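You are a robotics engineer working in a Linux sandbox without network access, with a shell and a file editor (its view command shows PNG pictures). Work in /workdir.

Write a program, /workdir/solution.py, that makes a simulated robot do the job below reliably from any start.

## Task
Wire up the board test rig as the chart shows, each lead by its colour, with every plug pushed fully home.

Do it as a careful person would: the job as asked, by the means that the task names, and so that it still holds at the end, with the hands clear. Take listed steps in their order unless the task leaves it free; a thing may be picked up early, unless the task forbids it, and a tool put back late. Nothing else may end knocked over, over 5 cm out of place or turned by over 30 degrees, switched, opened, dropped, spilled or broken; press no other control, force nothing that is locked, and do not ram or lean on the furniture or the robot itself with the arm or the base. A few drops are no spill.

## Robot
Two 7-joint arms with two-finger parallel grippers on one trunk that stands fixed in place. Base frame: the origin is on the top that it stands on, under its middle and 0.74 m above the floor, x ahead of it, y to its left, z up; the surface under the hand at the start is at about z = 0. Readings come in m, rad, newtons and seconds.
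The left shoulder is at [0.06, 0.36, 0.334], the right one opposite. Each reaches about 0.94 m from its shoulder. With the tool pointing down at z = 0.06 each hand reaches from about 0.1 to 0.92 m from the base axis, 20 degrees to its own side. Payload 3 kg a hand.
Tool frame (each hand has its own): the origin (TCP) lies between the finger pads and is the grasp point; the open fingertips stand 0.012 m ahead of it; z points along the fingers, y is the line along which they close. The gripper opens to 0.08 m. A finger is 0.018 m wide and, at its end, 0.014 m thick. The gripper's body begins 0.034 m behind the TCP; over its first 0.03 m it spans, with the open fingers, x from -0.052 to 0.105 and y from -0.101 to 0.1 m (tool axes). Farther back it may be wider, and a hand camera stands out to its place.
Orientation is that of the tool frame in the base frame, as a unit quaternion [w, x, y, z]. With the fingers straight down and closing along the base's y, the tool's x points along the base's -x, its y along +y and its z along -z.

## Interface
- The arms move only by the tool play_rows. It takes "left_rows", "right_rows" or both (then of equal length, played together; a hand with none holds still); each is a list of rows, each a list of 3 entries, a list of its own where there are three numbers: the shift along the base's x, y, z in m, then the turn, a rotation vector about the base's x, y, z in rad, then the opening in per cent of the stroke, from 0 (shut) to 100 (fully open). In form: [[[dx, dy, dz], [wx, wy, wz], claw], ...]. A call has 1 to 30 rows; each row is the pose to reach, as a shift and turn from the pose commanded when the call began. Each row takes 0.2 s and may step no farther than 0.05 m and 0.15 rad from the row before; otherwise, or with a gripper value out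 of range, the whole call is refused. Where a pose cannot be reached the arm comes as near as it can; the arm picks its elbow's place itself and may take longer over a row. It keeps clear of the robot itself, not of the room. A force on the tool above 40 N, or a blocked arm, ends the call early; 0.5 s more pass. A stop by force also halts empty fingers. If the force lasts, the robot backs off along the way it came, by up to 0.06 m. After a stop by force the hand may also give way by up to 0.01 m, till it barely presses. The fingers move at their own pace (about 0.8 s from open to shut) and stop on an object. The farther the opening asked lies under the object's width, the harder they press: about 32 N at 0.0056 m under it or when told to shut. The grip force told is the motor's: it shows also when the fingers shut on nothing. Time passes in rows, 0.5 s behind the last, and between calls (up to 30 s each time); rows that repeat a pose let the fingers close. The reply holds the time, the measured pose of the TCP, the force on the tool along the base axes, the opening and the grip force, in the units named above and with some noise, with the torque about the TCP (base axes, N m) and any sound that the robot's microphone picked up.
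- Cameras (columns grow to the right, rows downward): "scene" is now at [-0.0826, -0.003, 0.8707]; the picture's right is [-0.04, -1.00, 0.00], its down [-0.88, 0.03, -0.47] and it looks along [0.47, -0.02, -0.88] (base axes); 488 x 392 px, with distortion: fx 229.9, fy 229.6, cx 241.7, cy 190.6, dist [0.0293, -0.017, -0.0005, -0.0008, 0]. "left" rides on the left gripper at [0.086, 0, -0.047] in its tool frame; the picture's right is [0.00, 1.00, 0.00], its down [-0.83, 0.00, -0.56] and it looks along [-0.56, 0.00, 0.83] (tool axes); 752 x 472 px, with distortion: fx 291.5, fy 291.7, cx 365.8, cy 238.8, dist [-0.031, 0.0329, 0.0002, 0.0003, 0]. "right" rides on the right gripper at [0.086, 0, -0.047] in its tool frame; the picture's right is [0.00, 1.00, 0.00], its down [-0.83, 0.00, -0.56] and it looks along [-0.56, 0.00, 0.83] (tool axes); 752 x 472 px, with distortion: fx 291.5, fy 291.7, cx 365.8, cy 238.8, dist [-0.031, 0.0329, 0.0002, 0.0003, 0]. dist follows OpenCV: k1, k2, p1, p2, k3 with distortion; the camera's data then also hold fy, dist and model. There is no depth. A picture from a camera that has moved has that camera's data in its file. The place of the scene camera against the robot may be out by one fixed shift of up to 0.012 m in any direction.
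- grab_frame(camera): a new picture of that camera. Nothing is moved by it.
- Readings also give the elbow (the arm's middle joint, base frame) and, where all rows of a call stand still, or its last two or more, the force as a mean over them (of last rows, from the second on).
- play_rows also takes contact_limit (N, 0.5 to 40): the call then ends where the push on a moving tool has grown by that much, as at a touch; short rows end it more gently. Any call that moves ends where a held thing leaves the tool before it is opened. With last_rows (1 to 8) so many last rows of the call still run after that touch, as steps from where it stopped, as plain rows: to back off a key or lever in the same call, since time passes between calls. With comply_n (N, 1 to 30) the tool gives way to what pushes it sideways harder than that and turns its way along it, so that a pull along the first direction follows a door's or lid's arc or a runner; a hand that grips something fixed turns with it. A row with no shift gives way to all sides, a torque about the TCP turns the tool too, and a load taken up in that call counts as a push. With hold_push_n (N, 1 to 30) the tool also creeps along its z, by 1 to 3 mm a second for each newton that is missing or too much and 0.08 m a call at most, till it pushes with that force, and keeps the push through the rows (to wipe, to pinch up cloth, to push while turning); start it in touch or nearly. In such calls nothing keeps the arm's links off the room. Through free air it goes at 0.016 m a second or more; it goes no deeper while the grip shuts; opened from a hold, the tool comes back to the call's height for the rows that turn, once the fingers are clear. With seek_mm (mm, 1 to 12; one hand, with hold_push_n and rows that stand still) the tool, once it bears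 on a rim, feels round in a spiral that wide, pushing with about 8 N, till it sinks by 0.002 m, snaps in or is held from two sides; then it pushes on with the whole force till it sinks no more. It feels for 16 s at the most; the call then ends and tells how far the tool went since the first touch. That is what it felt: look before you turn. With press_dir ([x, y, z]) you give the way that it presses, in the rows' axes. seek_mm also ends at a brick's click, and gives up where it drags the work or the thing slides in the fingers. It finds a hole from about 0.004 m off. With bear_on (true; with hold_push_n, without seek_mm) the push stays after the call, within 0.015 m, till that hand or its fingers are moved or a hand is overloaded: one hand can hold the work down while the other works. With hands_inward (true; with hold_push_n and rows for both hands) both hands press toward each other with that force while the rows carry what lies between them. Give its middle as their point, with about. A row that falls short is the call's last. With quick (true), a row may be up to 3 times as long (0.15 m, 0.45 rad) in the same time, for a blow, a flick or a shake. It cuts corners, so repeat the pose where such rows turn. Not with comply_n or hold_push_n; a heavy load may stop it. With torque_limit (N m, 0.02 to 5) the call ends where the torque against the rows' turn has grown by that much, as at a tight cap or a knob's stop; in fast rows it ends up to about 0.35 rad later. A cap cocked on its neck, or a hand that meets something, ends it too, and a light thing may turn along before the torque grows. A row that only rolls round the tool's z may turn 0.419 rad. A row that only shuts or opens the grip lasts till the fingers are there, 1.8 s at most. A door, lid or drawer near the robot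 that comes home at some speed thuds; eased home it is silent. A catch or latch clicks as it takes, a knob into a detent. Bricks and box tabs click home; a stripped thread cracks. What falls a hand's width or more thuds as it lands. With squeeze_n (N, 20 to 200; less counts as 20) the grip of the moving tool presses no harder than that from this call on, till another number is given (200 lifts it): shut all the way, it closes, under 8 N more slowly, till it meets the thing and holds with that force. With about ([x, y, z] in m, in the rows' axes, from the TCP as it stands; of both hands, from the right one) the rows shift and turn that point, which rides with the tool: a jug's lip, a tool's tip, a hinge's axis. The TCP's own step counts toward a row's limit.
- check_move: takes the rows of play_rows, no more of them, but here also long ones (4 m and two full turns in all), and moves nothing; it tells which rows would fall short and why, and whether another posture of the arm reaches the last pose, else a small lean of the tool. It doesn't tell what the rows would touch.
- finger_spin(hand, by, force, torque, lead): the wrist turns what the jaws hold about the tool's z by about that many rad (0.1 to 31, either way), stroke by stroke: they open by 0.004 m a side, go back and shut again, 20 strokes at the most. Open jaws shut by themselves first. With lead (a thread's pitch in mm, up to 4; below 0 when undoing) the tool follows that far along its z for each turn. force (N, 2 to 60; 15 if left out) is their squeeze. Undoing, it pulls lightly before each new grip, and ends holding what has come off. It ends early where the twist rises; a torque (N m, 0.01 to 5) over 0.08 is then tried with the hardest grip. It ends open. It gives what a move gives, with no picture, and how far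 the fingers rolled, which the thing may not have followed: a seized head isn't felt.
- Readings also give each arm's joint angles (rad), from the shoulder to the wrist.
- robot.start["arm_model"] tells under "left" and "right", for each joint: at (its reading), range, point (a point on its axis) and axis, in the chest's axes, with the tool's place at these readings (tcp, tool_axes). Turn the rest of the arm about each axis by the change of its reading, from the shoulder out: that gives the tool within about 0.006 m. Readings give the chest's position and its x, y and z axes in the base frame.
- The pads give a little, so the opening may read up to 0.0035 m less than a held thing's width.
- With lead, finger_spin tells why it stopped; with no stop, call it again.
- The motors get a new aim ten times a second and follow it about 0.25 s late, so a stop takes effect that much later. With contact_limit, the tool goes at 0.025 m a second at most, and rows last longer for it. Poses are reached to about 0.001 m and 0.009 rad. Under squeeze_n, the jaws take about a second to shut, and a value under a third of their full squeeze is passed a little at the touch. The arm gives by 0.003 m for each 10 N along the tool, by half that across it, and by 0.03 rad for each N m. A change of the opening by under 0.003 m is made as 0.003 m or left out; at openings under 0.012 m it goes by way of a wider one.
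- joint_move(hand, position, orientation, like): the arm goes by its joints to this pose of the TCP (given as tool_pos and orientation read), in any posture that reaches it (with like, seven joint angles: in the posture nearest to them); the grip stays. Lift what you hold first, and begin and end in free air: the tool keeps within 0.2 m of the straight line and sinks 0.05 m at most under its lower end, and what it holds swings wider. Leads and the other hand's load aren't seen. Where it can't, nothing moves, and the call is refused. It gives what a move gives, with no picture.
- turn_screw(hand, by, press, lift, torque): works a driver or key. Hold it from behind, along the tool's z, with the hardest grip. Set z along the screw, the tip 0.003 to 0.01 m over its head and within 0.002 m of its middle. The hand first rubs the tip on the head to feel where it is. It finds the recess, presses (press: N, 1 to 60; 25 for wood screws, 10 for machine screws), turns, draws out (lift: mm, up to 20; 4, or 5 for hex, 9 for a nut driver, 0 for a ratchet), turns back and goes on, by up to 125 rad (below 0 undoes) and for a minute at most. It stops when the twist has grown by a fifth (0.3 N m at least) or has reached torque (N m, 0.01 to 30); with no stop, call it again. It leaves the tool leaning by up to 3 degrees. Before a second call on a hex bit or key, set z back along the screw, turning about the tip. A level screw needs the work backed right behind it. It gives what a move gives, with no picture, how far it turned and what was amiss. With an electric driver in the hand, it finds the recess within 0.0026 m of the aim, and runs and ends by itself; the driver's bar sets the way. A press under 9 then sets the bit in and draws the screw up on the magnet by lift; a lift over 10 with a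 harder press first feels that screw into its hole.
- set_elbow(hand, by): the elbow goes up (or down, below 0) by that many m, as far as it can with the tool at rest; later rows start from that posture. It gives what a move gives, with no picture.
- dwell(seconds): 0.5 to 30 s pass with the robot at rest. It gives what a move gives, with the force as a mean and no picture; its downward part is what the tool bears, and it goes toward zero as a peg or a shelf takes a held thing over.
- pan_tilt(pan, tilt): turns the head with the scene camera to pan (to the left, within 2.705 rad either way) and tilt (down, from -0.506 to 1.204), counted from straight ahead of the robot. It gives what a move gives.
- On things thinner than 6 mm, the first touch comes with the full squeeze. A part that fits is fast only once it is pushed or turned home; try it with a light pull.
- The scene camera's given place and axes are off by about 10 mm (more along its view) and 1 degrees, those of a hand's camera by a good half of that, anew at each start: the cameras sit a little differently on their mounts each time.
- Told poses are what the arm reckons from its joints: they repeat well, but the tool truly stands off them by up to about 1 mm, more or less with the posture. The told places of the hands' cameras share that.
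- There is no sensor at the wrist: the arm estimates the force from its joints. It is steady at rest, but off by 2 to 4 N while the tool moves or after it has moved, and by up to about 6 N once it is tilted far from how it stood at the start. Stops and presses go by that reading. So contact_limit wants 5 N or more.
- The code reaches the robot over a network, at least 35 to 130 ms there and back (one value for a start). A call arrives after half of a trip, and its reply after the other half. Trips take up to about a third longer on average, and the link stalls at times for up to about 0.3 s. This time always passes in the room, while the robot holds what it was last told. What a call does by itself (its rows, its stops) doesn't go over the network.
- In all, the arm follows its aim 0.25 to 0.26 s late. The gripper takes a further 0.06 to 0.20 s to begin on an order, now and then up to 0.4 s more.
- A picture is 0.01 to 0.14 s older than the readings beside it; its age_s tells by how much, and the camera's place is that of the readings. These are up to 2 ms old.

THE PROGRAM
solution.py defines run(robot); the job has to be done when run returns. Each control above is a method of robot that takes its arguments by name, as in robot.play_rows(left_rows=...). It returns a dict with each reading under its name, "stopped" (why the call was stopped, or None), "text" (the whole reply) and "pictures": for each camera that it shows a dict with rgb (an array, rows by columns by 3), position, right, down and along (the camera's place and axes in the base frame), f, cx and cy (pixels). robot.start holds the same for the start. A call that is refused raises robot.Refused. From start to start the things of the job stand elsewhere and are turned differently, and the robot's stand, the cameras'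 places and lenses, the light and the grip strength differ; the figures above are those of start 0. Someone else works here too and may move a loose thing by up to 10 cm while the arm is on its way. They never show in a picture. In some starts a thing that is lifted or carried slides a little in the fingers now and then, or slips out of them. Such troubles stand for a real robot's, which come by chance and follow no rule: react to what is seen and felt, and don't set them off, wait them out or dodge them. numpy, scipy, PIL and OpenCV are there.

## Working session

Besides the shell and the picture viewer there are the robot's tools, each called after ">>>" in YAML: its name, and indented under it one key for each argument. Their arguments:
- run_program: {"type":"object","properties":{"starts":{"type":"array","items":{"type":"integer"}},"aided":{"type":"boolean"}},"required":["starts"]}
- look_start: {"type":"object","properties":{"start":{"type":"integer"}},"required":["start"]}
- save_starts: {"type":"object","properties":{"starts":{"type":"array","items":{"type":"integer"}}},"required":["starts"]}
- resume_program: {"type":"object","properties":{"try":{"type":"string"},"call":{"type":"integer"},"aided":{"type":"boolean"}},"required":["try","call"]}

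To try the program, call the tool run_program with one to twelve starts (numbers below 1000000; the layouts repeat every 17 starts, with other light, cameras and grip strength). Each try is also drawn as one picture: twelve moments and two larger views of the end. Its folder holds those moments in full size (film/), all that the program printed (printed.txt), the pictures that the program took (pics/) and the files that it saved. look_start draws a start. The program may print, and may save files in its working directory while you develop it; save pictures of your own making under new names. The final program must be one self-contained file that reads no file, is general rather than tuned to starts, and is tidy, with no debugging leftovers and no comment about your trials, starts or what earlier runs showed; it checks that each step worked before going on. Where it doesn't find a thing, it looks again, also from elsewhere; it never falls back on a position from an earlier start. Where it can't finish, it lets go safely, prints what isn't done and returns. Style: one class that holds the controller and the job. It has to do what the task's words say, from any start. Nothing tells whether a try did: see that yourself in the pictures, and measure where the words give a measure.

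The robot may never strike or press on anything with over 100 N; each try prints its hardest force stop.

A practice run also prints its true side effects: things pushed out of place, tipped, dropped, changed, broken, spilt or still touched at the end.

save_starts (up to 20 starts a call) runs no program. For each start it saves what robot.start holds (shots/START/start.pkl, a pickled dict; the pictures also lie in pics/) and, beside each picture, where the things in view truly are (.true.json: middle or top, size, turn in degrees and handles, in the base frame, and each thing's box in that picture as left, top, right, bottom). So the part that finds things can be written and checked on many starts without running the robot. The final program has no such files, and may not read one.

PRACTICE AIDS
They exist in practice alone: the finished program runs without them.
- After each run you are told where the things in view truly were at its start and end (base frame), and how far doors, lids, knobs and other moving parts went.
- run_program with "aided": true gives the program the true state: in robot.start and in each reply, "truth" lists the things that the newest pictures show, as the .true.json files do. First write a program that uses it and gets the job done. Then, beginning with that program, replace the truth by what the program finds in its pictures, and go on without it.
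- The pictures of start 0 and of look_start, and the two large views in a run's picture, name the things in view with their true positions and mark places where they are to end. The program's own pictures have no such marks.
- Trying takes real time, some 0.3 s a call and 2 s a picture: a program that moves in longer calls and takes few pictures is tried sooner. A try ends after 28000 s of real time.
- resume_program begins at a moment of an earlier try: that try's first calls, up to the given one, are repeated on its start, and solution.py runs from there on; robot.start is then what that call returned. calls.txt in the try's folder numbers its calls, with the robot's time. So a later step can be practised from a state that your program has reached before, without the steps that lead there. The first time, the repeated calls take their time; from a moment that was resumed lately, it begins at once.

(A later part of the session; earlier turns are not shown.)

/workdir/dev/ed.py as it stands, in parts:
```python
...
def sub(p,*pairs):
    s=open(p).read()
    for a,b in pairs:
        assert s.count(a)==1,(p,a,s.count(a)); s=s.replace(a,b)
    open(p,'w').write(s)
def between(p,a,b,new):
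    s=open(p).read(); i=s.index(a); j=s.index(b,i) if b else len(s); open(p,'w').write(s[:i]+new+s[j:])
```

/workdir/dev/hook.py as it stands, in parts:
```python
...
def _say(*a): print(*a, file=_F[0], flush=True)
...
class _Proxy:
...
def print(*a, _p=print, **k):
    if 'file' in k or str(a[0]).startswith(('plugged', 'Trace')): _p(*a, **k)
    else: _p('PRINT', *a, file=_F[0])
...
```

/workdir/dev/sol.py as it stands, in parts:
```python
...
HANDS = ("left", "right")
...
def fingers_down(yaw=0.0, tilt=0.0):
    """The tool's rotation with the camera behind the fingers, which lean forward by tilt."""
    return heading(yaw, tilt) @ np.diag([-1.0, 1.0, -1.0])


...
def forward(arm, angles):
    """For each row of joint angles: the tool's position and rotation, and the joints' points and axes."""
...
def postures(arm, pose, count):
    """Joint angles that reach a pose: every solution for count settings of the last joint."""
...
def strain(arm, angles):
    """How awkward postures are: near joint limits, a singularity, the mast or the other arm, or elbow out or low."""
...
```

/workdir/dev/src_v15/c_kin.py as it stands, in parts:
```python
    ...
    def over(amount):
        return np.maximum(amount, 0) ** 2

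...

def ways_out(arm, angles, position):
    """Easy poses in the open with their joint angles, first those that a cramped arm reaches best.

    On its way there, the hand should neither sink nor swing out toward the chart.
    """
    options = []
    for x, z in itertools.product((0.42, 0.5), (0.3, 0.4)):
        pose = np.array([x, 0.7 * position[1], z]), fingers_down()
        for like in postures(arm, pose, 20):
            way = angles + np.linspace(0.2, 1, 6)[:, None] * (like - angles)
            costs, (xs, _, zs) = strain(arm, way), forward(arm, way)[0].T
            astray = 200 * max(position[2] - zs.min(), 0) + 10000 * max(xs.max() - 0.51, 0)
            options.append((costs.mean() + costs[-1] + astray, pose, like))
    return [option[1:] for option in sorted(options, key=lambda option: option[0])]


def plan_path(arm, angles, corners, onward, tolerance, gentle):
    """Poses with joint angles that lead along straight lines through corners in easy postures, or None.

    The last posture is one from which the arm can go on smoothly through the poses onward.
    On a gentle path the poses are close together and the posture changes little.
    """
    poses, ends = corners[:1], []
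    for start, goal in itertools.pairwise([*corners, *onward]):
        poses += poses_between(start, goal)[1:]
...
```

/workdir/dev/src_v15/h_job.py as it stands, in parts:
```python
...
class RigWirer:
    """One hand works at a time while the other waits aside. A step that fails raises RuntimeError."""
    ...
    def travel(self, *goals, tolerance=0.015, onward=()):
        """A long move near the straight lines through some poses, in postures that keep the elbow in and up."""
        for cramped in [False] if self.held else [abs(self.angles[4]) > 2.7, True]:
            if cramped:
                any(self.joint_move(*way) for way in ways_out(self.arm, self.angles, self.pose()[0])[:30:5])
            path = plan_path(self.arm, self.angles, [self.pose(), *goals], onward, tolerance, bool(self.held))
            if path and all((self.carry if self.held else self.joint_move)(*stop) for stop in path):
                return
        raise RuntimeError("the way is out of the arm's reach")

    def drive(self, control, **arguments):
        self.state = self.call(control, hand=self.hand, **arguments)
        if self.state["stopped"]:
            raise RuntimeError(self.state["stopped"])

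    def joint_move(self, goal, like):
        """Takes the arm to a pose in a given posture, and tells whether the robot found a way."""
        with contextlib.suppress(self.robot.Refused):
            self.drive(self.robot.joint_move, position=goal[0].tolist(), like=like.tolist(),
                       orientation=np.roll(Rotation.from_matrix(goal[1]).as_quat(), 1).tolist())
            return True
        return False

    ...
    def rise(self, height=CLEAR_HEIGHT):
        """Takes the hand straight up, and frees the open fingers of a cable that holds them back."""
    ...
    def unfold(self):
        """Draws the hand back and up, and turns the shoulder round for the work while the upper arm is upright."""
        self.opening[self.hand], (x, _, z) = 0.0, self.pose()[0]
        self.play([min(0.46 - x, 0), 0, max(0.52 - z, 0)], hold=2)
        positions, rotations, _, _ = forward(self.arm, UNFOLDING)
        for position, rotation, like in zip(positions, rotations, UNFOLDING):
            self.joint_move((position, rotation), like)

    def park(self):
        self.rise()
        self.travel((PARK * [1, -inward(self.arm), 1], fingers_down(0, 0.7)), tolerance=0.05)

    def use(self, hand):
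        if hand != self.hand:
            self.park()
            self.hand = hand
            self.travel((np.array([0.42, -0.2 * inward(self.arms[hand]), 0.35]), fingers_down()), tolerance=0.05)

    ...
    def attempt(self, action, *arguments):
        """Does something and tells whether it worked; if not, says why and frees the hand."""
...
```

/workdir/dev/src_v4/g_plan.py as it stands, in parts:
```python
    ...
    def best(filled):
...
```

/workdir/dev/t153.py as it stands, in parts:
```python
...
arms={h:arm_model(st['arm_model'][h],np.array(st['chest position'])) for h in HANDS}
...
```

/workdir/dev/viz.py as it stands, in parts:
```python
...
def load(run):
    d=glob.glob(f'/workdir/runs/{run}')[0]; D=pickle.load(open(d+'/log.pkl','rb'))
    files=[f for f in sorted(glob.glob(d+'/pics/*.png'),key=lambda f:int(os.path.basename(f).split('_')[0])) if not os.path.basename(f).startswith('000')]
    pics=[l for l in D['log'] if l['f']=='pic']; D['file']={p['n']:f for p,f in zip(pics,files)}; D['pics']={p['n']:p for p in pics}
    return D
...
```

```bash
cd /workdir; cat > dev/t155.py <<'E'
exec(open('/workdir/dev/t153.py').read().split("def ways")[0])
def ways(arm, angles, position, tilts):
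    options = []
    for x, z, tilt in itertools.product((0.42, 0.47), (0.25, 0.33, 0.4), tilts):
        pose = np.array([x, 0.8 * position[1], z]), fingers_down(0, tilt)
        for like in postures(arm, pose, 20):
            way = angles + np.linspace(0.1, 1, 10)[:, None] * (like - angles)
            costs, (xs, _, zs) = strain(arm, way), forward(arm, way)[0].T
            astray = max(min(position[2] - 0.03, 0.17) - zs.min(), xs.max() - max(position[0], 0.5), 0)
            options.append((costs.mean() + costs[-1] + 2000 * astray, pose, like, tilt, xs.max(), zs.min(),costs))
    return sorted(options, key=lambda option: option[0])
seen=set()
for run,n,h,q0,p,rx in pickle.load(open('/tmp/cramp.pkl','rb')):
    k=tuple((q0*3).round())
    if q0[6]<-3 or k in seen or (abs(q0[4])<2.45 and '043' in run): continue
    seen.add(k)
    arm=arms[h]; t=time.time()
    o=ways(arm,q0,p,(0,1))[0]; o2=ways(arm,o[2],o[1][0],(0,))[0]
    print(run,n,h[0],q0,p,*['| c%.0f t%d %s x%.2f z%.2f s%.0f'%(v[0],v[3],v[2].round(1),v[4],v[5],v[6].max()) for v in (o,o2)],'%.1fs'%(time.time()-t))
E
python3 dev/t155.py | sed 's/  */ /g' | cut -c1-260
```

```text
/030_start69 611 r [ 1.52 0.38 -0.67 1.95 2.84 -0.57 -2. ] [ 0.45 -0.02 0.23] | c3 t1 [ 2.2 0.8 -1.2 2.2 2.3 -0.3 -1.1] x0.47 z0.21 s10 | c2 t0 [ 2.4 0.3 -1.7 2.3 0.4 0.9 0.5] x0.50 z0.25 s1 0.2s
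/030_start72 618 r [ 1.02 0.18 -0.21 2.21 2.85 -0.57 -2.1 ] [ 0.39 -0.1 0.19] | c4 t1 [ 2.3 0.7 -1.4 2.7 0.7 -0.3 0.5] x0.50 z0.16 s7 | c0 t0 [ 2.2 0.5 -1.6 2.3 0.6 1. 0.2] x0.49 z0.22 s0 0.2s
/030_start84 286 r [ 0.67 -0.45 -0.65 2.63 2.58 -0.54 -2.68] [ 0.38 -0.41 0.25] | c44 t0 [ 2.5 0.7 -2.5 2.6 0.5 1.2 -0.3] x0.52 z0.16 s37 | c0 t0 [ 1.8 1.2 -2.2 2.2 0.9 1.8 -0.6] x0.47 z0.35 s0 0.1s
/035_start86 574 r [ 1.49 0.39 -0.64 1.96 2.83 -0.57 -1.98] [ 0.44 -0.02 0.22] | c3 t1 [ 2.2 0.8 -1.2 2.2 2.3 -0.3 -1.1] x0.47 z0.20 s9 | c2 t0 [ 2.4 0.3 -1.7 2.3 0.4 0.9 0.5] x0.50 z0.25 s1 0.2s
/035_start94 95 l [ 0.7 -0.53 -0.73 2.66 2.5 -0.56 -2.67] [0.37 0.44 0.25] | c36 t0 [ 2.5 0.7 -2.5 2.6 0.4 1.2 -0.3] x0.51 z0.16 s55 | c0 t0 [ 1.8 1.2 -2.2 2.3 0.9 1.7 -0.6] x0.47 z0.35 s1 0.2s
/035_start99 14 l [ 2.35 0.97 -2.17 2.46 0.76 1.43 -0.23] [0.42 0.2 0.35] | c0 t0 [ 2.3 0.6 -1.8 2.4 0.7 1. -0.1] x0.47 z0.25 s0 | c0 t0 [ 2.2 0.7 -1.8 2.4 0.8 1.1 -0.1] x0.47 z0.25 s0 0.2s
/035_start99 550 l [ 0.21 0.68 1.48 1.54 -0.87 1.55 1.69] [ 0.28 -0.24 0.42] | c3 t0 [ 1.5 0.5 -0.8 1.3 0.4 1.5 0.7] x0.47 z0.24 s12 | c0 t0 [ 1.3 0.5 -0.5 1.7 0.3 1. 0.7] x0.48 z0.25 s0 0.1s
039_start111 98 l [ 0.67 -0.53 -0.73 2.66 2.51 -0.56 -2.72] [0.37 0.44 0.25] | c36 t0 [ 2.5 0.7 -2.6 2.6 0.4 1.2 -0.3] x0.51 z0.16 s56 | c0 t0 [ 1.8 1.2 -2.2 2.3 0.9 1.7 -0.6] x0.47 z0.35 s1 0.2s
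039_start111 594 l [-0.35 -0.29 0.88 2.65 2.85 -0.57 -1.67] [0.33 0.3 0.22] | c42 t1 [ 2.6 0.7 -2.4 3. -0.6 -0.4 1. ] x0.51 z0.16 s17 | c3 t0 [ 2.5 0.6 -2.1 2.6 0.7 1. -0.1] x0.50 z0.25 s5 0.2s
039_start111 618 l [ 2.88 0.31 -2.3 2.72 2.84 -0.47 -1.76] [0.32 0.3 0.2 ] | c8 t1 [ 2.6 0.9 -1.9 2.7 2. 0.1 -1.1] x0.47 z0.21 s16 | c1 t0 [ 2.3 0.5 -1.9 2.5 0.6 1. -0.1] x0.50 z0.25 s2 0.2s
039_start111 645 l [ 2.71 0.29 -2.63 2.57 2.88 -0.55 -2.18] [0.38 0.4 0.25] | c6 t1 [ 2.5 0.9 -2.1 2.8 2.1 0.3 -1.4] x0.47 z0.26 s9 | c1 t0 [ 2.3 0.9 -2.2 2.6 0.7 1.3 -0.3] x0.50 z0.33 s2 0.2s
039_start111 663 l [ 2.88 0.29 -2.38 2.66 2.85 -0.5 -1.89] [0.35 0.3 0.21] | c8 t1 [ 2.6 0.9 -1.9 2.8 2. 0.2 -1.1] x0.47 z0.23 s16 | c1 t0 [ 2.3 0.5 -1.9 2.5 0.6 1. -0.1] x0.50 z0.25 s2 0.2s
039_start111 680 l [-0.14 -0.34 0.65 2.68 2.86 -0.57 -1.81] [0.33 0.3 0.23] | c33 t1 [ 2.7 0.7 -2.4 3. -0.3 -0.4 0.7] x0.50 z0.16 s18 | c4 t0 [ 2.6 0.7 -2.3 2.5 0.6 1.2 -0.1] x0.50 z0.33 s7 0.2s
039_start111 768 l [ 0.32 -0.31 0.33 2.62 2.73 -0.47 -2.15] [0.36 0.23 0.25] | c10 t0 [ 2.7 0.3 -2.3 2.5 0.3 0.8 0.2] x0.50 z0.19 s10 | c1 t0 [ 2. 1.2 -2.1 2.1 1. 1.8 -0.3] x0.48 z0.28 s2 0.2s
039_start111 1418 l [ 0.29 -0.3 0.33 2.62 2.73 -0.45 -2.17] [0.37 0.24 0.25] | c20 t0 [ 2.8 0.3 -2.4 2.5 0.2 0.8 0.2] x0.51 z0.19 s9 | c1 t0 [ 2. 1.2 -2.1 2.1 1. 1.8 -0.3] x0.48 z0.28 s2 0.2s
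039_start112 247 l [ 2.88 0.19 -2.41 2.45 2.81 -0.36 -2.38] [0.44 0.24 0.25] | c7 t1 [ 2.4 0.8 -1.6 2.6 2.7 0.1 -1.7] x0.47 z0.25 s13 | c3 t0 [ 2.5 0.7 -2. 2.6 0.8 1.1 -0.1] x0.50 z0.25 s1 0.2s
039_start112 499 r [ 2.84 0.26 -2.34 2.54 2.71 -0.5 -1.89] [ 0.4 -0.28 0.25] | c6 t1 [ 2.4 0.9 -1.7 2.7 2.7 0.2 -1.7] x0.47 z0.25 s9 | c2 t0 [ 2.5 0.7 -2.1 2.6 0.7 1. -0.1] x0.49 z0.25 s1 0.2s
039_start113 548 r [ 1.5 0.39 -0.64 1.95 2.85 -0.58 -2. ] [ 0.44 -0.02 0.22] | c4 t1 [ 2.1 0.8 -1.2 2.2 2.3 -0.3 -1.1] x0.47 z0.20 s11 | c2 t0 [ 2.4 0.3 -1.7 2.3 0.4 0.9 0.5] x0.50 z0.25 s1 0.2s
039_start116 591 l [ 2.88 0.28 -2.24 2.56 2.85 -0.36 -2.23] [0.39 0.21 0.23] | c7 t1 [ 2.6 0.7 -1.8 2.5 2.3 -0.1 -1.4] x0.47 z0.24 s16 | c5 t0 [ 2.7 0.4 -2.2 2.6 0.5 0.9 0.2] x0.50 z0.25 s3 0.2s
039_start116 594 l [ 0.89 -0.43 -0.36 2.49 -0.2 1.02 0.65] [0.43 0.16 0.33] | c3 t0 [ 2.4 0.9 -2.2 2.3 0.7 1.5 -0.1] x0.44 z0.18 s17 | c0 t0 [ 2.2 0.8 -1.7 2.3 0.9 1.1 -0.1] x0.47 z0.25 s0 0.2s
039_start116 657 r [ 1.99 0.1 -1.2 2.29 2.87 -0.57 -2.13] [ 0.39 -0.12 0.23] | c4 t1 [ 2.6 0.8 -1.7 2.7 0.9 -0.1 0.2] x0.49 z0.23 s6 | c1 t0 [ 2.1 0.9 -1.7 2.3 1. 1.2 -0.1] x0.49 z0.25 s1 0.2s
040_start121 180 l [ 1.74 -0.29 -1.05 2.52 -0.74 0.67 1.25] [0.44 0.06 0.25] | c1 t0 [ 2. 1.1 -2. 2. 1. 1.7 -0.1] x0.50 z0.21 s3 | c0 t0 [ 2.1 0.5 -1.6 2.2 0.6 1. 0.2] x0.49 z0.25 s0 0.2s
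040_start124 528 r [ 2.63 0.29 -2. 2.5 2.75 -0.57 -1.7 ] [ 0.39 -0.25 0.25] | c5 t1 [ 2.6 0.7 -1.9 2.6 2.3 -0.1 -1.4] x0.47 z0.26 s8 | c2 t0 [ 2.5 0.7 -2. 2.6 0.8 1.1 -0.1] x0.50 z0.25 s2 0.2s
040_start124 530 r [ 2.61 0.35 -2.02 2.48 2.85 -0.57 -1.83] [ 0.39 -0.25 0.26] | c5 t1 [ 2.6 0.8 -1.9 2.7 2.1 -0. -1.1] x0.47 z0.27 s9 | c2 t0 [ 2.5 0.7 -2. 2.6 0.8 1.1 -0.1] x0.49 z0.25 s2 0.2s
040_start125 76 l [ 1.09 0.61 -1.92 2.95 1.37 2.2 -2.42] [0.33 0.37 0.25] | c0 t0 [ 1.9 1.1 -2.2 2.3 0.8 1.7 -0.6] x0.47 z0.25 s1 | c0 t0 [ 1.8 1.4 -2.2 2.2 1. 1.9 -0.6] x0.47 z0.40 s0 0.1s
041_start147 522 r [ 1.03 0.51 -0.19 1.88 2.85 -0.57 -2.03] [ 0.44 -0.02 0.14] | c3 t1 [ 2.1 0.8 -1.2 2.2 2.3 -0.3 -1.1] x0.47 z0.13 s10 | c2 t0 [ 2.4 0.3 -1.7 2.3 0.4 0.9 0.5] x0.50 z0.25 s1 0.2s
041_start150 885 r [ 0.61 0.24 0.14 2.22 2.85 -0.57 -2.17] [ 0.39 -0.12 0.17] | c5 t1 [ 2.5 0.6 -1.6 2.4 2.1 -0.3 -1.1] x0.47 z0.14 s10 | c2 t0 [ 2.5 0.5 -1.9 2.4 0.6 1. 0.2] x0.50 z0.25 s2 0.2s
s/043_start6 145 l [ 1.04 0.2 -0.37 2.11 2.86 -0.57 -2.24] [0.45 0.12 0.22] | c4 t1 [ 2.4 0.6 -1.6 2.3 2.4 -0.3 -1.4] x0.48 z0.20 s11 | c17 t0 [ 2.5 0.5 -1.9 2.4 0.6 1. 0.2] x0.51 z0.25 s2 0.2s
s/043_start6 157 l [ 0.83 0.29 -0.2 2. 2.86 -0.57 -2.29] [0.49 0.12 0.21] | c4 t1 [ 2.4 0.6 -1.6 2.3 2.4 -0.3 -1.4] x0.48 z0.18 s11 | c17 t0 [ 2.5 0.5 -1.9 2.4 0.6 1. 0.2] x0.51 z0.25 s2 0.2s
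044_start191 4 l [ 0.64 -0.48 -0.33 1.98 -0.18 1.54 0.34] [0.48 0.28 0.55] | c2 t0 [ 1.7 1.4 -2.2 2.2 1.1 2. -0.6] x0.49 z0.24 s17 | c0 t0 [ 2. 1.1 -2.1 2.2 0.9 1.7 -0.3] x0.47 z0.40 s0 0.2s
044_start210 657 r [ 1.7 0.38 -0.84 1.98 2.84 -0.58 -1.96] [ 0.44 -0.02 0.25] | c4 t1 [ 2.1 0.8 -1.2 2.2 2.3 -0.3 -1.1] x0.47 z0.23 s11 | c2 t0 [ 2.4 0.3 -1.7 2.3 0.4 0.9 0.5] x0.50 z0.25 s1 0.2s
050_start261 1930 r [ 0.69 0.02 -0.23 2.25 2.8 -0.54 -2.41] [ 0.47 -0.23 0.25] | c4 t1 [ 2.6 0.7 -1.9 2.5 2.5 -0.1 -1.7] x0.48 z0.17 s7 | c21 t0 [ 2.8 0.4 -2.2 2.6 0.4 0.9 0.2] x0.51 z0.25 s4 0.2s
050_start269 437 r [ 2.86 0.09 -2.49 2.57 2.87 -0.33 -2.51] [ 0.39 -0.28 0.18] | c7 t1 [ 2.6 0.9 -1.9 2.7 2. 0.1 -1.1] x0.47 z0.20 s14 | c2 t0 [ 2.5 0.8 -2.3 2.3 0.6 1.4 -0.1] x0.50 z0.34 s2 0.2s
050_start276 781 l [ 1.88 1.1 -1.67 2.91 1.33 1.03 -0.62] [0.37 0.42 0.14] | c0 t0 [ 1.9 1. -2.2 2.3 0.7 1.6 -0.6] x0.47 z0.16 s1 | c0 t0 [ 1.9 1.2 -1.9 2.5 1.1 1.4 -0.6] x0.48 z0.25 s0 0.1s
055_start283 563 r [ 1.53 0.39 -0.67 1.97 2.83 -0.58 -1.96] [ 0.44 -0.02 0.22] | c3 t1 [ 2.2 0.8 -1.2 2.2 2.3 -0.3 -1.1] x0.47 z0.20 s10 | c2 t0 [ 2.4 0.3 -1.7 2.3 0.4 0.9 0.5] x0.50 z0.25 s1 0.2s
055_start286 513 r [ 0.99 0.19 -0.25 2.17 2.85 -0.57 -2.17] [ 0.42 -0.11 0.2 ] | c4 t1 [ 2.4 0.6 -1.6 2.3 2.4 -0.3 -1.4] x0.47 z0.18 s11 | c18 t0 [ 2.5 0.5 -1.8 2.4 0.6 1. 0.2] x0.51 z0.25 s2 0.2s
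055_start286 556 r [ 2.87 0.1 -2.53 2.52 2.88 -0.34 -2.55] [ 0.42 -0.28 0.2 ] | c7 t1 [ 2.6 0.9 -1.9 2.7 2. 0.1 -1.1] x0.47 z0.22 s15 | c2 t0 [ 2.5 0.8 -2.3 2.3 0.6 1.4 -0.1] x0.50 z0.34 s2 0.2s
```

```bash
cd /workdir; cat > /tmp/e.py <<'E'
import sys
sys.path.insert(0,'/workdir/dev'); from ed import *
between('c_kin.py','def ways_out(arm, angles, position):','def plan_path(','''def ways_out(arm, angles, position, tilts):
    """Easy poses in the open with their joint angles, first those that a cramped arm reaches best.

    On its way there, the hand should neither sink nor swing out toward the chart.
    """
    options = []
    for x, z, tilt in itertools.product((0.42, 0.47), (0.25, 0.33, 0.4), tilts):
        pose = np.array([x, 0.8 * position[1], z]), fingers_down(0, tilt)
        for like in postures(arm, pose, 20):
            way = angles + np.linspace(0.1, 1, 10)[:, None] * (like - angles)
            costs, (xs, _, zs) = strain(arm, way), forward(arm, way)[0].T
            astray = max(min(position[2], z) - 0.04 - zs.min(), xs.max() - max(position[0], 0.5), 0)
            options.append((costs.mean() + costs[-1] + 1000 * astray, pose, like))
    return [option[1:] for option in sorted(options, key=lambda option: option[0])]


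''')
sub('h_job.py',('''                any(self.joint_move(*way) for way in ways_out(self.arm, self.angles, self.pose()[0])[:30:5])
''','''                self.free_arm()
'''),('''    def drive(self, control''','''    def free_arm(self):
        """Brings a cramped arm into the open. The hand may first lean forward, so that its wrist can turn over."""
        for tilts in ((0.0, 1.0), (0.0,)):
            any(self.joint_move(*way) for way in ways_out(self.arm, self.angles, self.pose()[0], tilts)[:30:5])

    def drive(self, control'''))
E
cat dev/ed.py; python3 /tmp/e.py; sed -n '/^def ways_out/,/^def plan_path/p' src/c_kin.py | tail -8
python3 - <<'E'
import pickle,numpy as np
seen=set(); out=[]
for run,n,h,q0,p,rx in pickle.load(open('/tmp/cramp.pkl','rb'))[::-1]:
    k=(h,)+tuple((q0*1.5).round())
    if abs(q0[4])<2.45 or q0[6]<-3 or k in seen or p[0]>0.475: continue
    seen.add(k); q=q0.copy(); q[4]=min(q[4],2.8); q[5]=max(q[5],-0.54); q[0]=min(q[0],2.8)
    out.append((h,q.round(2).tolist()))
out.sort()
print(len(out),out)
open('/tmp/ex.py','w').write('CASES=%r\n'%out+'''
def run(robot):
    _F[0] = open('notes.txt', 'w'); w = RigWirer(_Proxy(robot))
    for w.hand in HANDS: w.unfold()
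    for w.hand in HANDS: w.park()
    for h,q in CASES:
      try:
        w.use(h); q=np.array(q); t,r,_,_=forward(w.arm,q[None])
        _say('CASE',h,q,t[0])
        a=ways_out(w.arm,q,t[0],(0,1))[0]; b=ways_out(w.arm,a[1],a[0][0],(0,))[0]
        w.travel(b[0]); w.joint_move(*b); w.joint_move(*a)
        ok=w.joint_move((t[0],r[0]),q)
        _say('ESCAPE',ok)
        w.free_arm()
        w.travel((np.array([0.40,t[0][1],0.15]),fingers_down(0,-0.35)))
        w.rise(0.25)
      except Exception as e: _say('EXC',e); w.attempt(w.withdraw)
''')
E
sh dev/mk.sh /tmp/ex.py
```

```text
import os
os.chdir('/workdir/src')
def sub(p,*pairs):
    s=open(p).read()
    for a,b in pairs:
        assert s.count(a)==1,(p,a,s.count(a)); s=s.replace(a,b)
    open(p,'w').write(s)
def between(p,a,b,new):
    s=open(p).read(); i=s.index(a); j=s.index(b,i) if b else len(s); open(p,'w').write(s[:i]+new+s[j:])
            way = angles + np.linspace(0.1, 1, 10)[:, None] * (like - angles)
            costs, (xs, _, zs) = strain(arm, way), forward(arm, way)[0].T
            astray = max(min(position[2], z) - 0.04 - zs.min(), xs.max() - max(position[0], 0.5), 0)
            options.append((costs.mean() + costs[-1] + 1000 * astray, pose, like))
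    return [option[1:] for option in sorted(options, key=lambda option: option[0])]


def plan_path(arm, angles, corners, onward, tolerance, gentle):
21 [('left', [-0.35, -0.3, 0.88, 2.65, 2.8, -0.54, -1.67]), ('left', [-0.14, -0.34, 0.65, 2.68, 2.8, -0.54, -1.81]), ('left', [0.29, -0.3, 0.33, 2.62, 2.73, -0.45, -2.17]), ('left', [0.67, -0.52, -0.74, 2.66, 2.51, -0.54, -2.72]), ('left', [1.34, 0.24, -0.58, 2.05, 2.72, -0.54, -2.02]), ('left', [2.8, 0.19, -2.4, 2.45, 2.8, -0.37, -2.36]), ('left', [2.8, 0.19, -2.38, 2.46, 2.73, -0.36, -2.27]), ('left', [2.8, 0.28, -2.24, 2.56, 2.8, -0.36, -2.23]), ('right', [0.7, 0.02, -0.23, 2.25, 2.8, -0.54, -2.41]), ('right', [0.71, -0.47, -0.66, 2.65, 2.52, -0.54, -2.62]), ('right', [1.0, 0.19, -0.25, 2.17, 2.8, -0.54, -2.17]), ('right', [1.03, 0.19, -0.22, 2.2, 2.8, -0.54, -2.08]), ('right', [1.03, 0.5, -0.19, 1.88, 2.8, -0.54, -2.03]), ('right', [1.51, 0.4, -0.65, 1.95, 2.8, -0.54, -1.99]), ('right', [1.7, 0.38, -0.84, 1.98, 2.8, -0.54, -1.96]), ('right', [1.97, 0.1, -1.18, 2.29, 2.8, -0.54, -2.12]), ('right', [2.61, 0.35, -2.02, 2.48, 2.8, -0.54, -1.83]), ('right', [2.63, 0.29, -2.0, 2.5, 2.75, -0.54, -1.7]), ('right', [2.8, 0.09, -2.49, 2.57, 2.8, -0.32, -2.51]), ('right', [2.8, 0.1, -2.53, 2.52, 2.8, -0.34, -2.55]), ('right', [2.8, 0.26, -2.34, 2.54, 2.71, -0.5, -1.89])]
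```

>>> run_program:
  starts: [286]
  aided: true

```text
start 286: the program ran to its end; ended at 467 s after 189 calls; force stops 0; side effects: none; picture: runs/056_start286/film.png
truly, at the start (base frame, m): black rig lead middle [0.176, 0.088, 0.003]; black test plug middle [0.262, 0.172, 0.006], turned -57.0 degrees; black test plug middle [0.286, 0.137, 0.006], turned -56.0 degrees; red rig lead middle [0.265, 0.017, 0.004]; red test plug middle [0.37, 0.074, 0.006], turned -75.0 degrees; red test plug middle [0.385, 0.035, 0.006], turned -70.0 degrees; green rig lead middle [0.199, 0.016, 0.005]; green test plug middle [0.311, -0.027, 0.006], turned -121.0 degrees; green test plug middle [0.289, -0.062, 0.006], turned -126.0 degrees; yellow rig lead middle [0.248, -0.075, 0.003]; yellow test plug middle [0.362, -0.112, 0.006], turned -118.0 degrees; yellow test plug middle [0.343, -0.149, 0.006], turned -119.0 degrees; white rig lead middle [0.216, -0.19, 0.002]; white test plug middle [0.333, -0.203, 0.005], turned -106.0 degrees; white test plug middle [0.321, -0.243, 0.005], turned -106.0 degrees; blue rig lead middle [0.247, -0.311, 0.003]
truly, at the end (base frame, m): black rig lead middle [0.176, 0.088, 0.003]; black test plug middle [0.262, 0.172, 0.006], turned -57.0 degrees; black test plug middle [0.286, 0.137, 0.006], turned -56.0 degrees; red rig lead middle [0.265, 0.017, 0.004]; red test plug middle [0.37, 0.074, 0.006], turned -75.0 degrees; red test plug middle [0.385, 0.035, 0.006], turned -70.0 degrees; green rig lead middle [0.199, 0.016, 0.005]; green test plug middle [0.311, -0.027, 0.006], turned -121.0 degrees; green test plug middle [0.289, -0.062, 0.006], turned -126.0 degrees; yellow rig lead middle [0.248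, -0.075, 0.003]; yellow test plug middle [0.362, -0.112, 0.006], turned -118.0 degrees; yellow test plug middle [0.343, -0.149, 0.006], turned -119.0 degrees; white rig lead middle [0.216, -0.19, 0.002]; white test plug middle [0.333, -0.203, 0.005], turned -106.0 degrees; white test plug middle [0.321, -0.243, 0.005], turned -106.0 degrees; blue rig lead middle [0.247, -0.311, 0.003]
```

```bash
cd /workdir; sed 's/  */ /g' runs/056_start286/notes.txt | sed 's/F \[[^]]*\]//' | cut -c1-170 | grep -v "^ #[0-9]* play" | awk '/^CASE/{print} /^ESCAPE/{f=1;print;next} /^CASE/{f=0} f||/REFUS|EXC/' | head -150
```

```text
CASE left [-0.3 -0.3 0.9 2.6 2.8 -0.5 -1.7] [0.3 0.3 0.2]
ESCAPE True
 #16 joint l t43 -> [470.1 242.3 329.8]  g0.0 q [ 2.5 0.6 -2.3 2.4 0.5 1.1 -0.1] 
 #17 joint l t44 -> [470. 193.6 400.3]  g0.0 q [ 2.1 1. -2.1 2.2 0.8 1.6 -0.3] 
 #18 joint l t46 -> [417.1 275.4 212.7]  g0.0 q [ 1.9 1.1 -1.8 2.5 1. 1.5 -0.6] 
 #19 joint l t47 -> [400.1 302.8 150. ]  g0.0 q [ 1.8 1.1 -1.6 2.6 1. 1.4 -0.6] 
CASE left [-0.1 -0.3 0.7 2.7 2.8 -0.5 -1.8] [0.3 0.3 0.2]
ESCAPE True
 #25 joint l t67 -> [470.6 245.6 330. ]  g0.0 q [ 2.6 0.7 -2.4 3. -0.6 -0.4 1. ] 
 #26 REFUSED joint_move it found no way there; nothing moved [420. 196.5 250. ] [ 2.6 0.6 -2.1 2.6 0.6 1. -0.1]
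 #27 joint l t72 -> [469.7 196.8 399.9]  g0.0 q [ 1.7 1.6 -2.2 2.2 1.2 2.1 -0.6] 
 #28 joint l t74 -> [443.7 238.1 306.5]  g0.0 q [ 2. 1.1 -2. 2.4 0.9 1.6 -0.5] 
 #29 joint l t75 -> [400.2 306.7 149.9]  g0.0 q [ 1.8 1.1 -1.6 2.6 1. 1.5 -0.7] 
CASE left [ 0.3 -0.3 0.3 2.6 2.7 -0.5 -2.2] [0.4 0.2 0.2]
ESCAPE True
 #36 joint l t96 -> [470. 190.8 249.9]  g0.0 q [ 2.6 0.3 -2.3 2.5 0.3 0.9 0.2] 
 #37 joint l t98 -> [470.7 152.6 400.3]  g0.0 q [ 2. 1.2 -2.1 2.1 1. 1.8 -0.3] 
 #38 joint l t99 -> [420.3 213.6 221.5]  g0.0 q [ 2. 1. -1.8 2.5 0.9 1.5 -0.4] 
 #39 joint l t100 -> [399.9 237.7 149.8]  g0.0 q [ 1.9 1. -1.6 2.5 1. 1.4 -0.5] 
CASE left [ 0.7 -0.5 -0.7 2.7 2.5 -0.5 -2.7] [0.4 0.4 0.2]
EXC stopped (left hand): the arm was blocked; the commanded pose is now the measured one
CASE left [ 1.3 0.2 -0.6 2. 2.7 -0.5 -2. ] [0.5 0.1 0.2]
ESCAPE True
 #51 joint l t126 -> [470. 62. 330.5]  g0.0 q [ 2.4 0.6 -1.5 2.3 2.3 -0.4 -1.3] 
 #52 joint l t129 -> [420.2 49.9 250. ]  g0.0 q [ 2.4 0.6 -1.8 2.4 0.7 1. 0.2] 
 #53 joint l t130 -> [400.1 78. 149.5]  g0.0 q [ 1.9 0.6 -1.3 2.3 0.8 1.2 0. ] 
CASE left [ 2.8 0.2 -2.4 2.5 2.8 -0.4 -2.4] [0.5 0.3 0.3]
ESCAPE True
 #59 joint l t145 -> [469.9 214.7 330.2]  g0.0 q [ 2.6 0.9 -1.9 2.7 2. 0.1 -1.1] 
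 #60 joint l t148 -> [470. 171.6 250. ]  g0.0 q [ 2.3 0.6 -1.9 2.5 0.6 1. -0.1] 
 #61 joint l t150 -> [400. 268.5 149.6]  g0.0 q [ 1.9 0.6 -1.6 2.6 0.7 1.1 -0.3] 
CASE left [ 2.8 0.2 -2.4 2.5 2.7 -0.4 -2.3] [0.5 0.3 0.3]
ESCAPE True
 #67 joint l t164 -> [470. 215.6 249.9]  g0.0 q [ 2.4 0.9 -1.6 2.7 2.6 0.2 -1.5] 
 #68 joint l t168 -> [420.4 172.9 250. ]  g0.0 q [ 2.5 0.7 -2. 2.6 0.7 1.1 -0.1] 
 #69 joint l t169 -> [400.1 268.9 150. ]  g0.0 q [ 1.9 0.7 -1.6 2.6 0.8 1.2 -0.4] 
CASE left [ 2.8 0.3 -2.2 2.6 2.8 -0.4 -2.2] [0.4 0.2 0.2]
ESCAPE True
 #75 joint l t183 -> [470. 193.3 330. ]  g0.0 q [ 2.6 0.7 -1.9 2.6 2.2 -0.1 -1.3] 
 #76 joint l t186 -> [419.3 154.6 249.7]  g0.0 q [ 2.4 0.7 -2. 2.6 0.8 1.1 -0.1] 
 #77 joint l t188 -> [399.9 242.4 149.3]  g0.0 q [ 1.9 0.8 -1.6 2.5 0.9 1.3 -0.4] 
 #79 joint l t194 -> [546.7 307. 638.7]  g0.0 q [ 2. 0.7 -2.4 1.8 0.6 1.4 -0.3] 
 #80 joint l t196 -> [599.9 330.3 779.9]  g0.0 q [ 2.1 0.3 -2.3 1.4 0.4 1.3 -0.2] 
 #81 joint r t198 -> [ 461.4 -229.6 448.8]  g0.0 q [ 2.2 1. -2.3 2.3 0.8 1.5 -0.3] 
 #82 joint r t199 -> [ 419.8 -199.5 349.2]  g0.0 q [ 2.4 1. -2.2 2.5 0.8 1.4 -0.2] 
CASE right [ 0.7 0. -0.2 2.2 2.8 -0.5 -2.4] [ 0.5 -0.2 0.2]
ESCAPE True
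 #87 joint r t214 -> [ 469.9 -176.8 399.6]  g0.0 q [ 2.8 0.5 -2.2 2.4 2.5 -0.3 -1.9] 
 #88 joint r t217 -> [ 419.7 -141.8 249.6]  g0.0 q [ 2.4 0.8 -1.9 2.5 0.8 1.1 -0.1] 
 #89 joint r t218 -> [ 400.5 -221.2 149.7]  g0.0 q [ 1.9 0.8 -1.6 2.5 0.9 1.3 -0.3] 
CASE right [ 0.7 -0.5 -0.7 2.6 2.5 -0.5 -2.6] [ 0.4 -0.4 0.2]
ESCAPE True
 #95 joint r t238 -> [ 419.8 -329.7 399.7]  g0.0 q [ 1.7 1.4 -2.3 2.4 0.9 1.9 -0.8] 
 #96 joint r t239 -> [ 470.5 -263.2 399.9]  g0.0 q [ 1.8 1.2 -2.2 2.2 0.9 1.8 -0.6] 
 #97 joint r t240 -> [ 425.9 -356.3 243.6]  g0.0 q [ 1.7 1.2 -1.9 2.5 0.9 1.6 -0.8] 
 #98 joint r t242 -> [ 400.2 -412.5 150. ]  g0.0 q [ 1.5 1.1 -1.6 2.6 1. 1.4 -0.9] 
CASE right [ 1. 0.2 -0.2 2.2 2.8 -0.5 -2.2] [ 0.4 -0.1 0.2]
ESCAPE True
 #105 joint r t260 -> [469.8 -84.1 330.2]  g0.0 q [ 2.4 0.6 -1.5 2.3 2.3 -0.3 -1.3] 
 #106 joint r t263 -> [420.1 -67.8 250.1]  g0.0 q [ 2.5 0.6 -1.8 2.4 0.7 1. 0.2] 
 #107 joint r t265 -> [ 399.6 -106.3 149.8]  g0.0 q [ 2. 0.6 -1.4 2.4 0.8 1.2 -0. ] 
CASE right [ 1. 0.2 -0.2 2.2 2.8 -0.5 -2.1] [ 0.4 -0.1 0.2]
ESCAPE True
 #113 joint r t284 -> [470.6 -75.2 250.1]  g0.0 q [ 2.3 0.7 -1.4 2.7 0.7 -0.3 0.4] 
 #114 joint r t286 -> [470.4 -59.9 250. ]  g0.0 q [ 2.2 0.5 -1.6 2.3 0.6 1. 0.2] 
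 #115 joint r t288 -> [399.6 -94.4 149.7]  g0.0 q [ 1.9 0.5 -1.3 2.4 0.8 1.1 0. ] 
CASE right [ 1. 0.5 -0.2 1.9 2.8 -0.5 -2. ] [ 0.5 -0. 0.1]
ESCAPE True
 #121 joint r t304 -> [469.5 -13.6 250.7]  g0.0 q [ 2.1 0.8 -1.2 2.2 2.3 -0.3 -1.1] 
 #122 joint r t307 -> [419.3 -11.6 250. ]  g0.0 q [ 2.3 0.7 -1.7 2.3 0.8 1.1 0.2] 
 #123 joint r t308 -> [399.9 -17.4 149.9]  g0.0 q [ 1.9 0.7 -1.3 2.2 0.9 1.3 0.1] 
CASE right [ 1.5 0.4 -0.7 1.9 2.8 -0.5 -2. ] [ 0.5 -0. 0.2]
ESCAPE True
 #129 joint r t323 -> [469.7 -10. 249.6]  g0.0 q [ 2.1 0.8 -1.1 2.2 2.2 -0.3 -1. ] 
 #130 joint r t326 -> [419.9 -8.5 250. ]  g0.0 q [ 2.3 0.7 -1.6 2.3 0.8 1.1 0.2] 
 #131 joint r t328 -> [399.7 -12.2 150.1]  g0.0 q [ 1.9 0.7 -1.3 2.2 0.9 1.3 0.1] 
CASE right [ 1.7 0.4 -0.8 2. 2.8 -0.5 -2. ] [ 0.4 -0. 0.2]
ESCAPE True
 #137 joint r t343 -> [470.2 -12.2 250.4]  g0.0 q [ 2.1 0.8 -1.2 2.2 2.3 -0.3 -1.1] 
 #138 joint r t346 -> [419.8 -9.9 249.7]  g0.0 q [ 2.4 0.3 -1.7 2.3 0.4 0.9 0.5] 
 #139 joint r t348 -> [399.8 -15.4 149.4]  g0.0 q [ 1.8 0.5 -1.1 2.2 0.8 1.2 0.2] 
CASE right [ 2. 0.1 -1.2 2.3 2.8 -0.5 -2.1] [ 0.4 -0.1 0.2]
ESCAPE True
 #146 joint r t363 -> [469.9 -94.6 330.2]  g0.0 q [ 2.5 0.6 -1.6 2.4 2.3 -0.3 -1.3] 
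 #147 joint r t366 -> [419.7 -76.1 250. ]  g0.0 q [ 2.5 0.6 -1.9 2.4 0.7 1. 0.2] 
 #148 joint r t368 -> [ 399.9 -119. 149.5]  g0.0 q [ 2. 0.5 -1.4 2.4 0.8 1.2 -0. ] 
CASE right [ 2.6 0.3 -2. 2.5 2.8 -0.5 -1.8] [ 0.4 -0.2 0.3]
ESCAPE True
 #154 joint r t381 -> [ 470.4 -197.2 329.7]  g0.0 q [ 2.6 0.7 -1.9 2.6 2.2 -0.1 -1.3] 
 #155 joint r t384 -> [ 420. -158.4 250.5]  g0.0 q [ 2.4 0.7 -2. 2.6 0.8 1.1 -0.1] 
 #156 joint r t386 -> [ 400.4 -246.6 149.9]  g0.0 q [ 1.9 0.8 -1.6 2.5 0.9 1.3 -0.4] 
CASE right [ 2.6 0.3 -2. 2.5 2.8 -0.5 -1.7] [ 0.4 -0.2 0.2]
ESCAPE True
 #162 joint r t399 -> [ 470. -195. 329.4]  g0.0 q [ 2.6 0.7 -1.9 2.6 2.1 -0.1 -1.3] 
 #163 joint r t401 -> [ 419.9 -156.3 249.8]  g0.0 q [ 2.4 0.7 -2. 2.6 0.8 1.1 -0.1] 
 #164 joint r t403 -> [ 400.3 -242.7 149.9]  g0.0 q [ 1.9 0.7 -1.6 2.5 0.9 1.3 -0.4] 
CASE right [ 2.8 0.1 -2.5 2.6 2.8 -0.3 -2.5] [ 0.4 -0.3 0.2]
ESCAPE True
 #170 joint r t419 -> [ 470. -249. 329.8]  g0.0 q [ 2.5 1. -1.9 2.8 2. 0.3 -1.1] 
 #171 joint r t422 -> [ 469.7 -198.7 249.6]  g0.0 q [ 2.3 0.5 -1.9 2.5 0.6 1. -0.1] 
 #172 joint r t423 -> [ 400.3 -310.7 149.8]  g0.0 q [ 1.8 0.6 -1.7 2.6 0.7 1.1 -0.4] 
CASE right [ 2.8 0.1 -2.5 2.5 2.8 -0.3 -2.5] [ 0.4 -0.3 0.2]
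ESCAPE True
 #178 joint r t440 -> [ 470.2 -256.1 330. ]  g0.0 q [ 2.5 1. -1.9 2.8 2. 0.3 -1.1] 
 #179 joint r t442 -> [ 470. -205.1 250.3]  g0.0 q [ 2.3 0.5 -2. 2.5 0.6 1. -0.1] 
 #180 joint r t444 -> [ 399.9 -319.3 149.7]  g0.0 q [ 1.8 0.6 -1.7 2.6 0.7 1.1 -0.4] 
CASE right [ 2.8 0.3 -2.3 2.5 2.7 -0.5 -1.9] [ 0.4 -0.3 0.2]
ESCAPE True
 #186 joint r t458 -> [ 470.3 -236.9 330.5]  g0.0 q [ 2.5 1. -1.9 2.8 2. 0.2 -1. ] 
 #187 joint r t461 -> [ 470.2 -189.9 250. ]  g0.0 q [ 2.3 0.6 -1.9 2.5 0.6 1. -0.1] 
 #188 joint r t463 -> [ 399.9 -296.9 149.4]  g0.0 q [ 1.9 0.6 -1.7 2.6 0.7 1.1 -0.4] 
```

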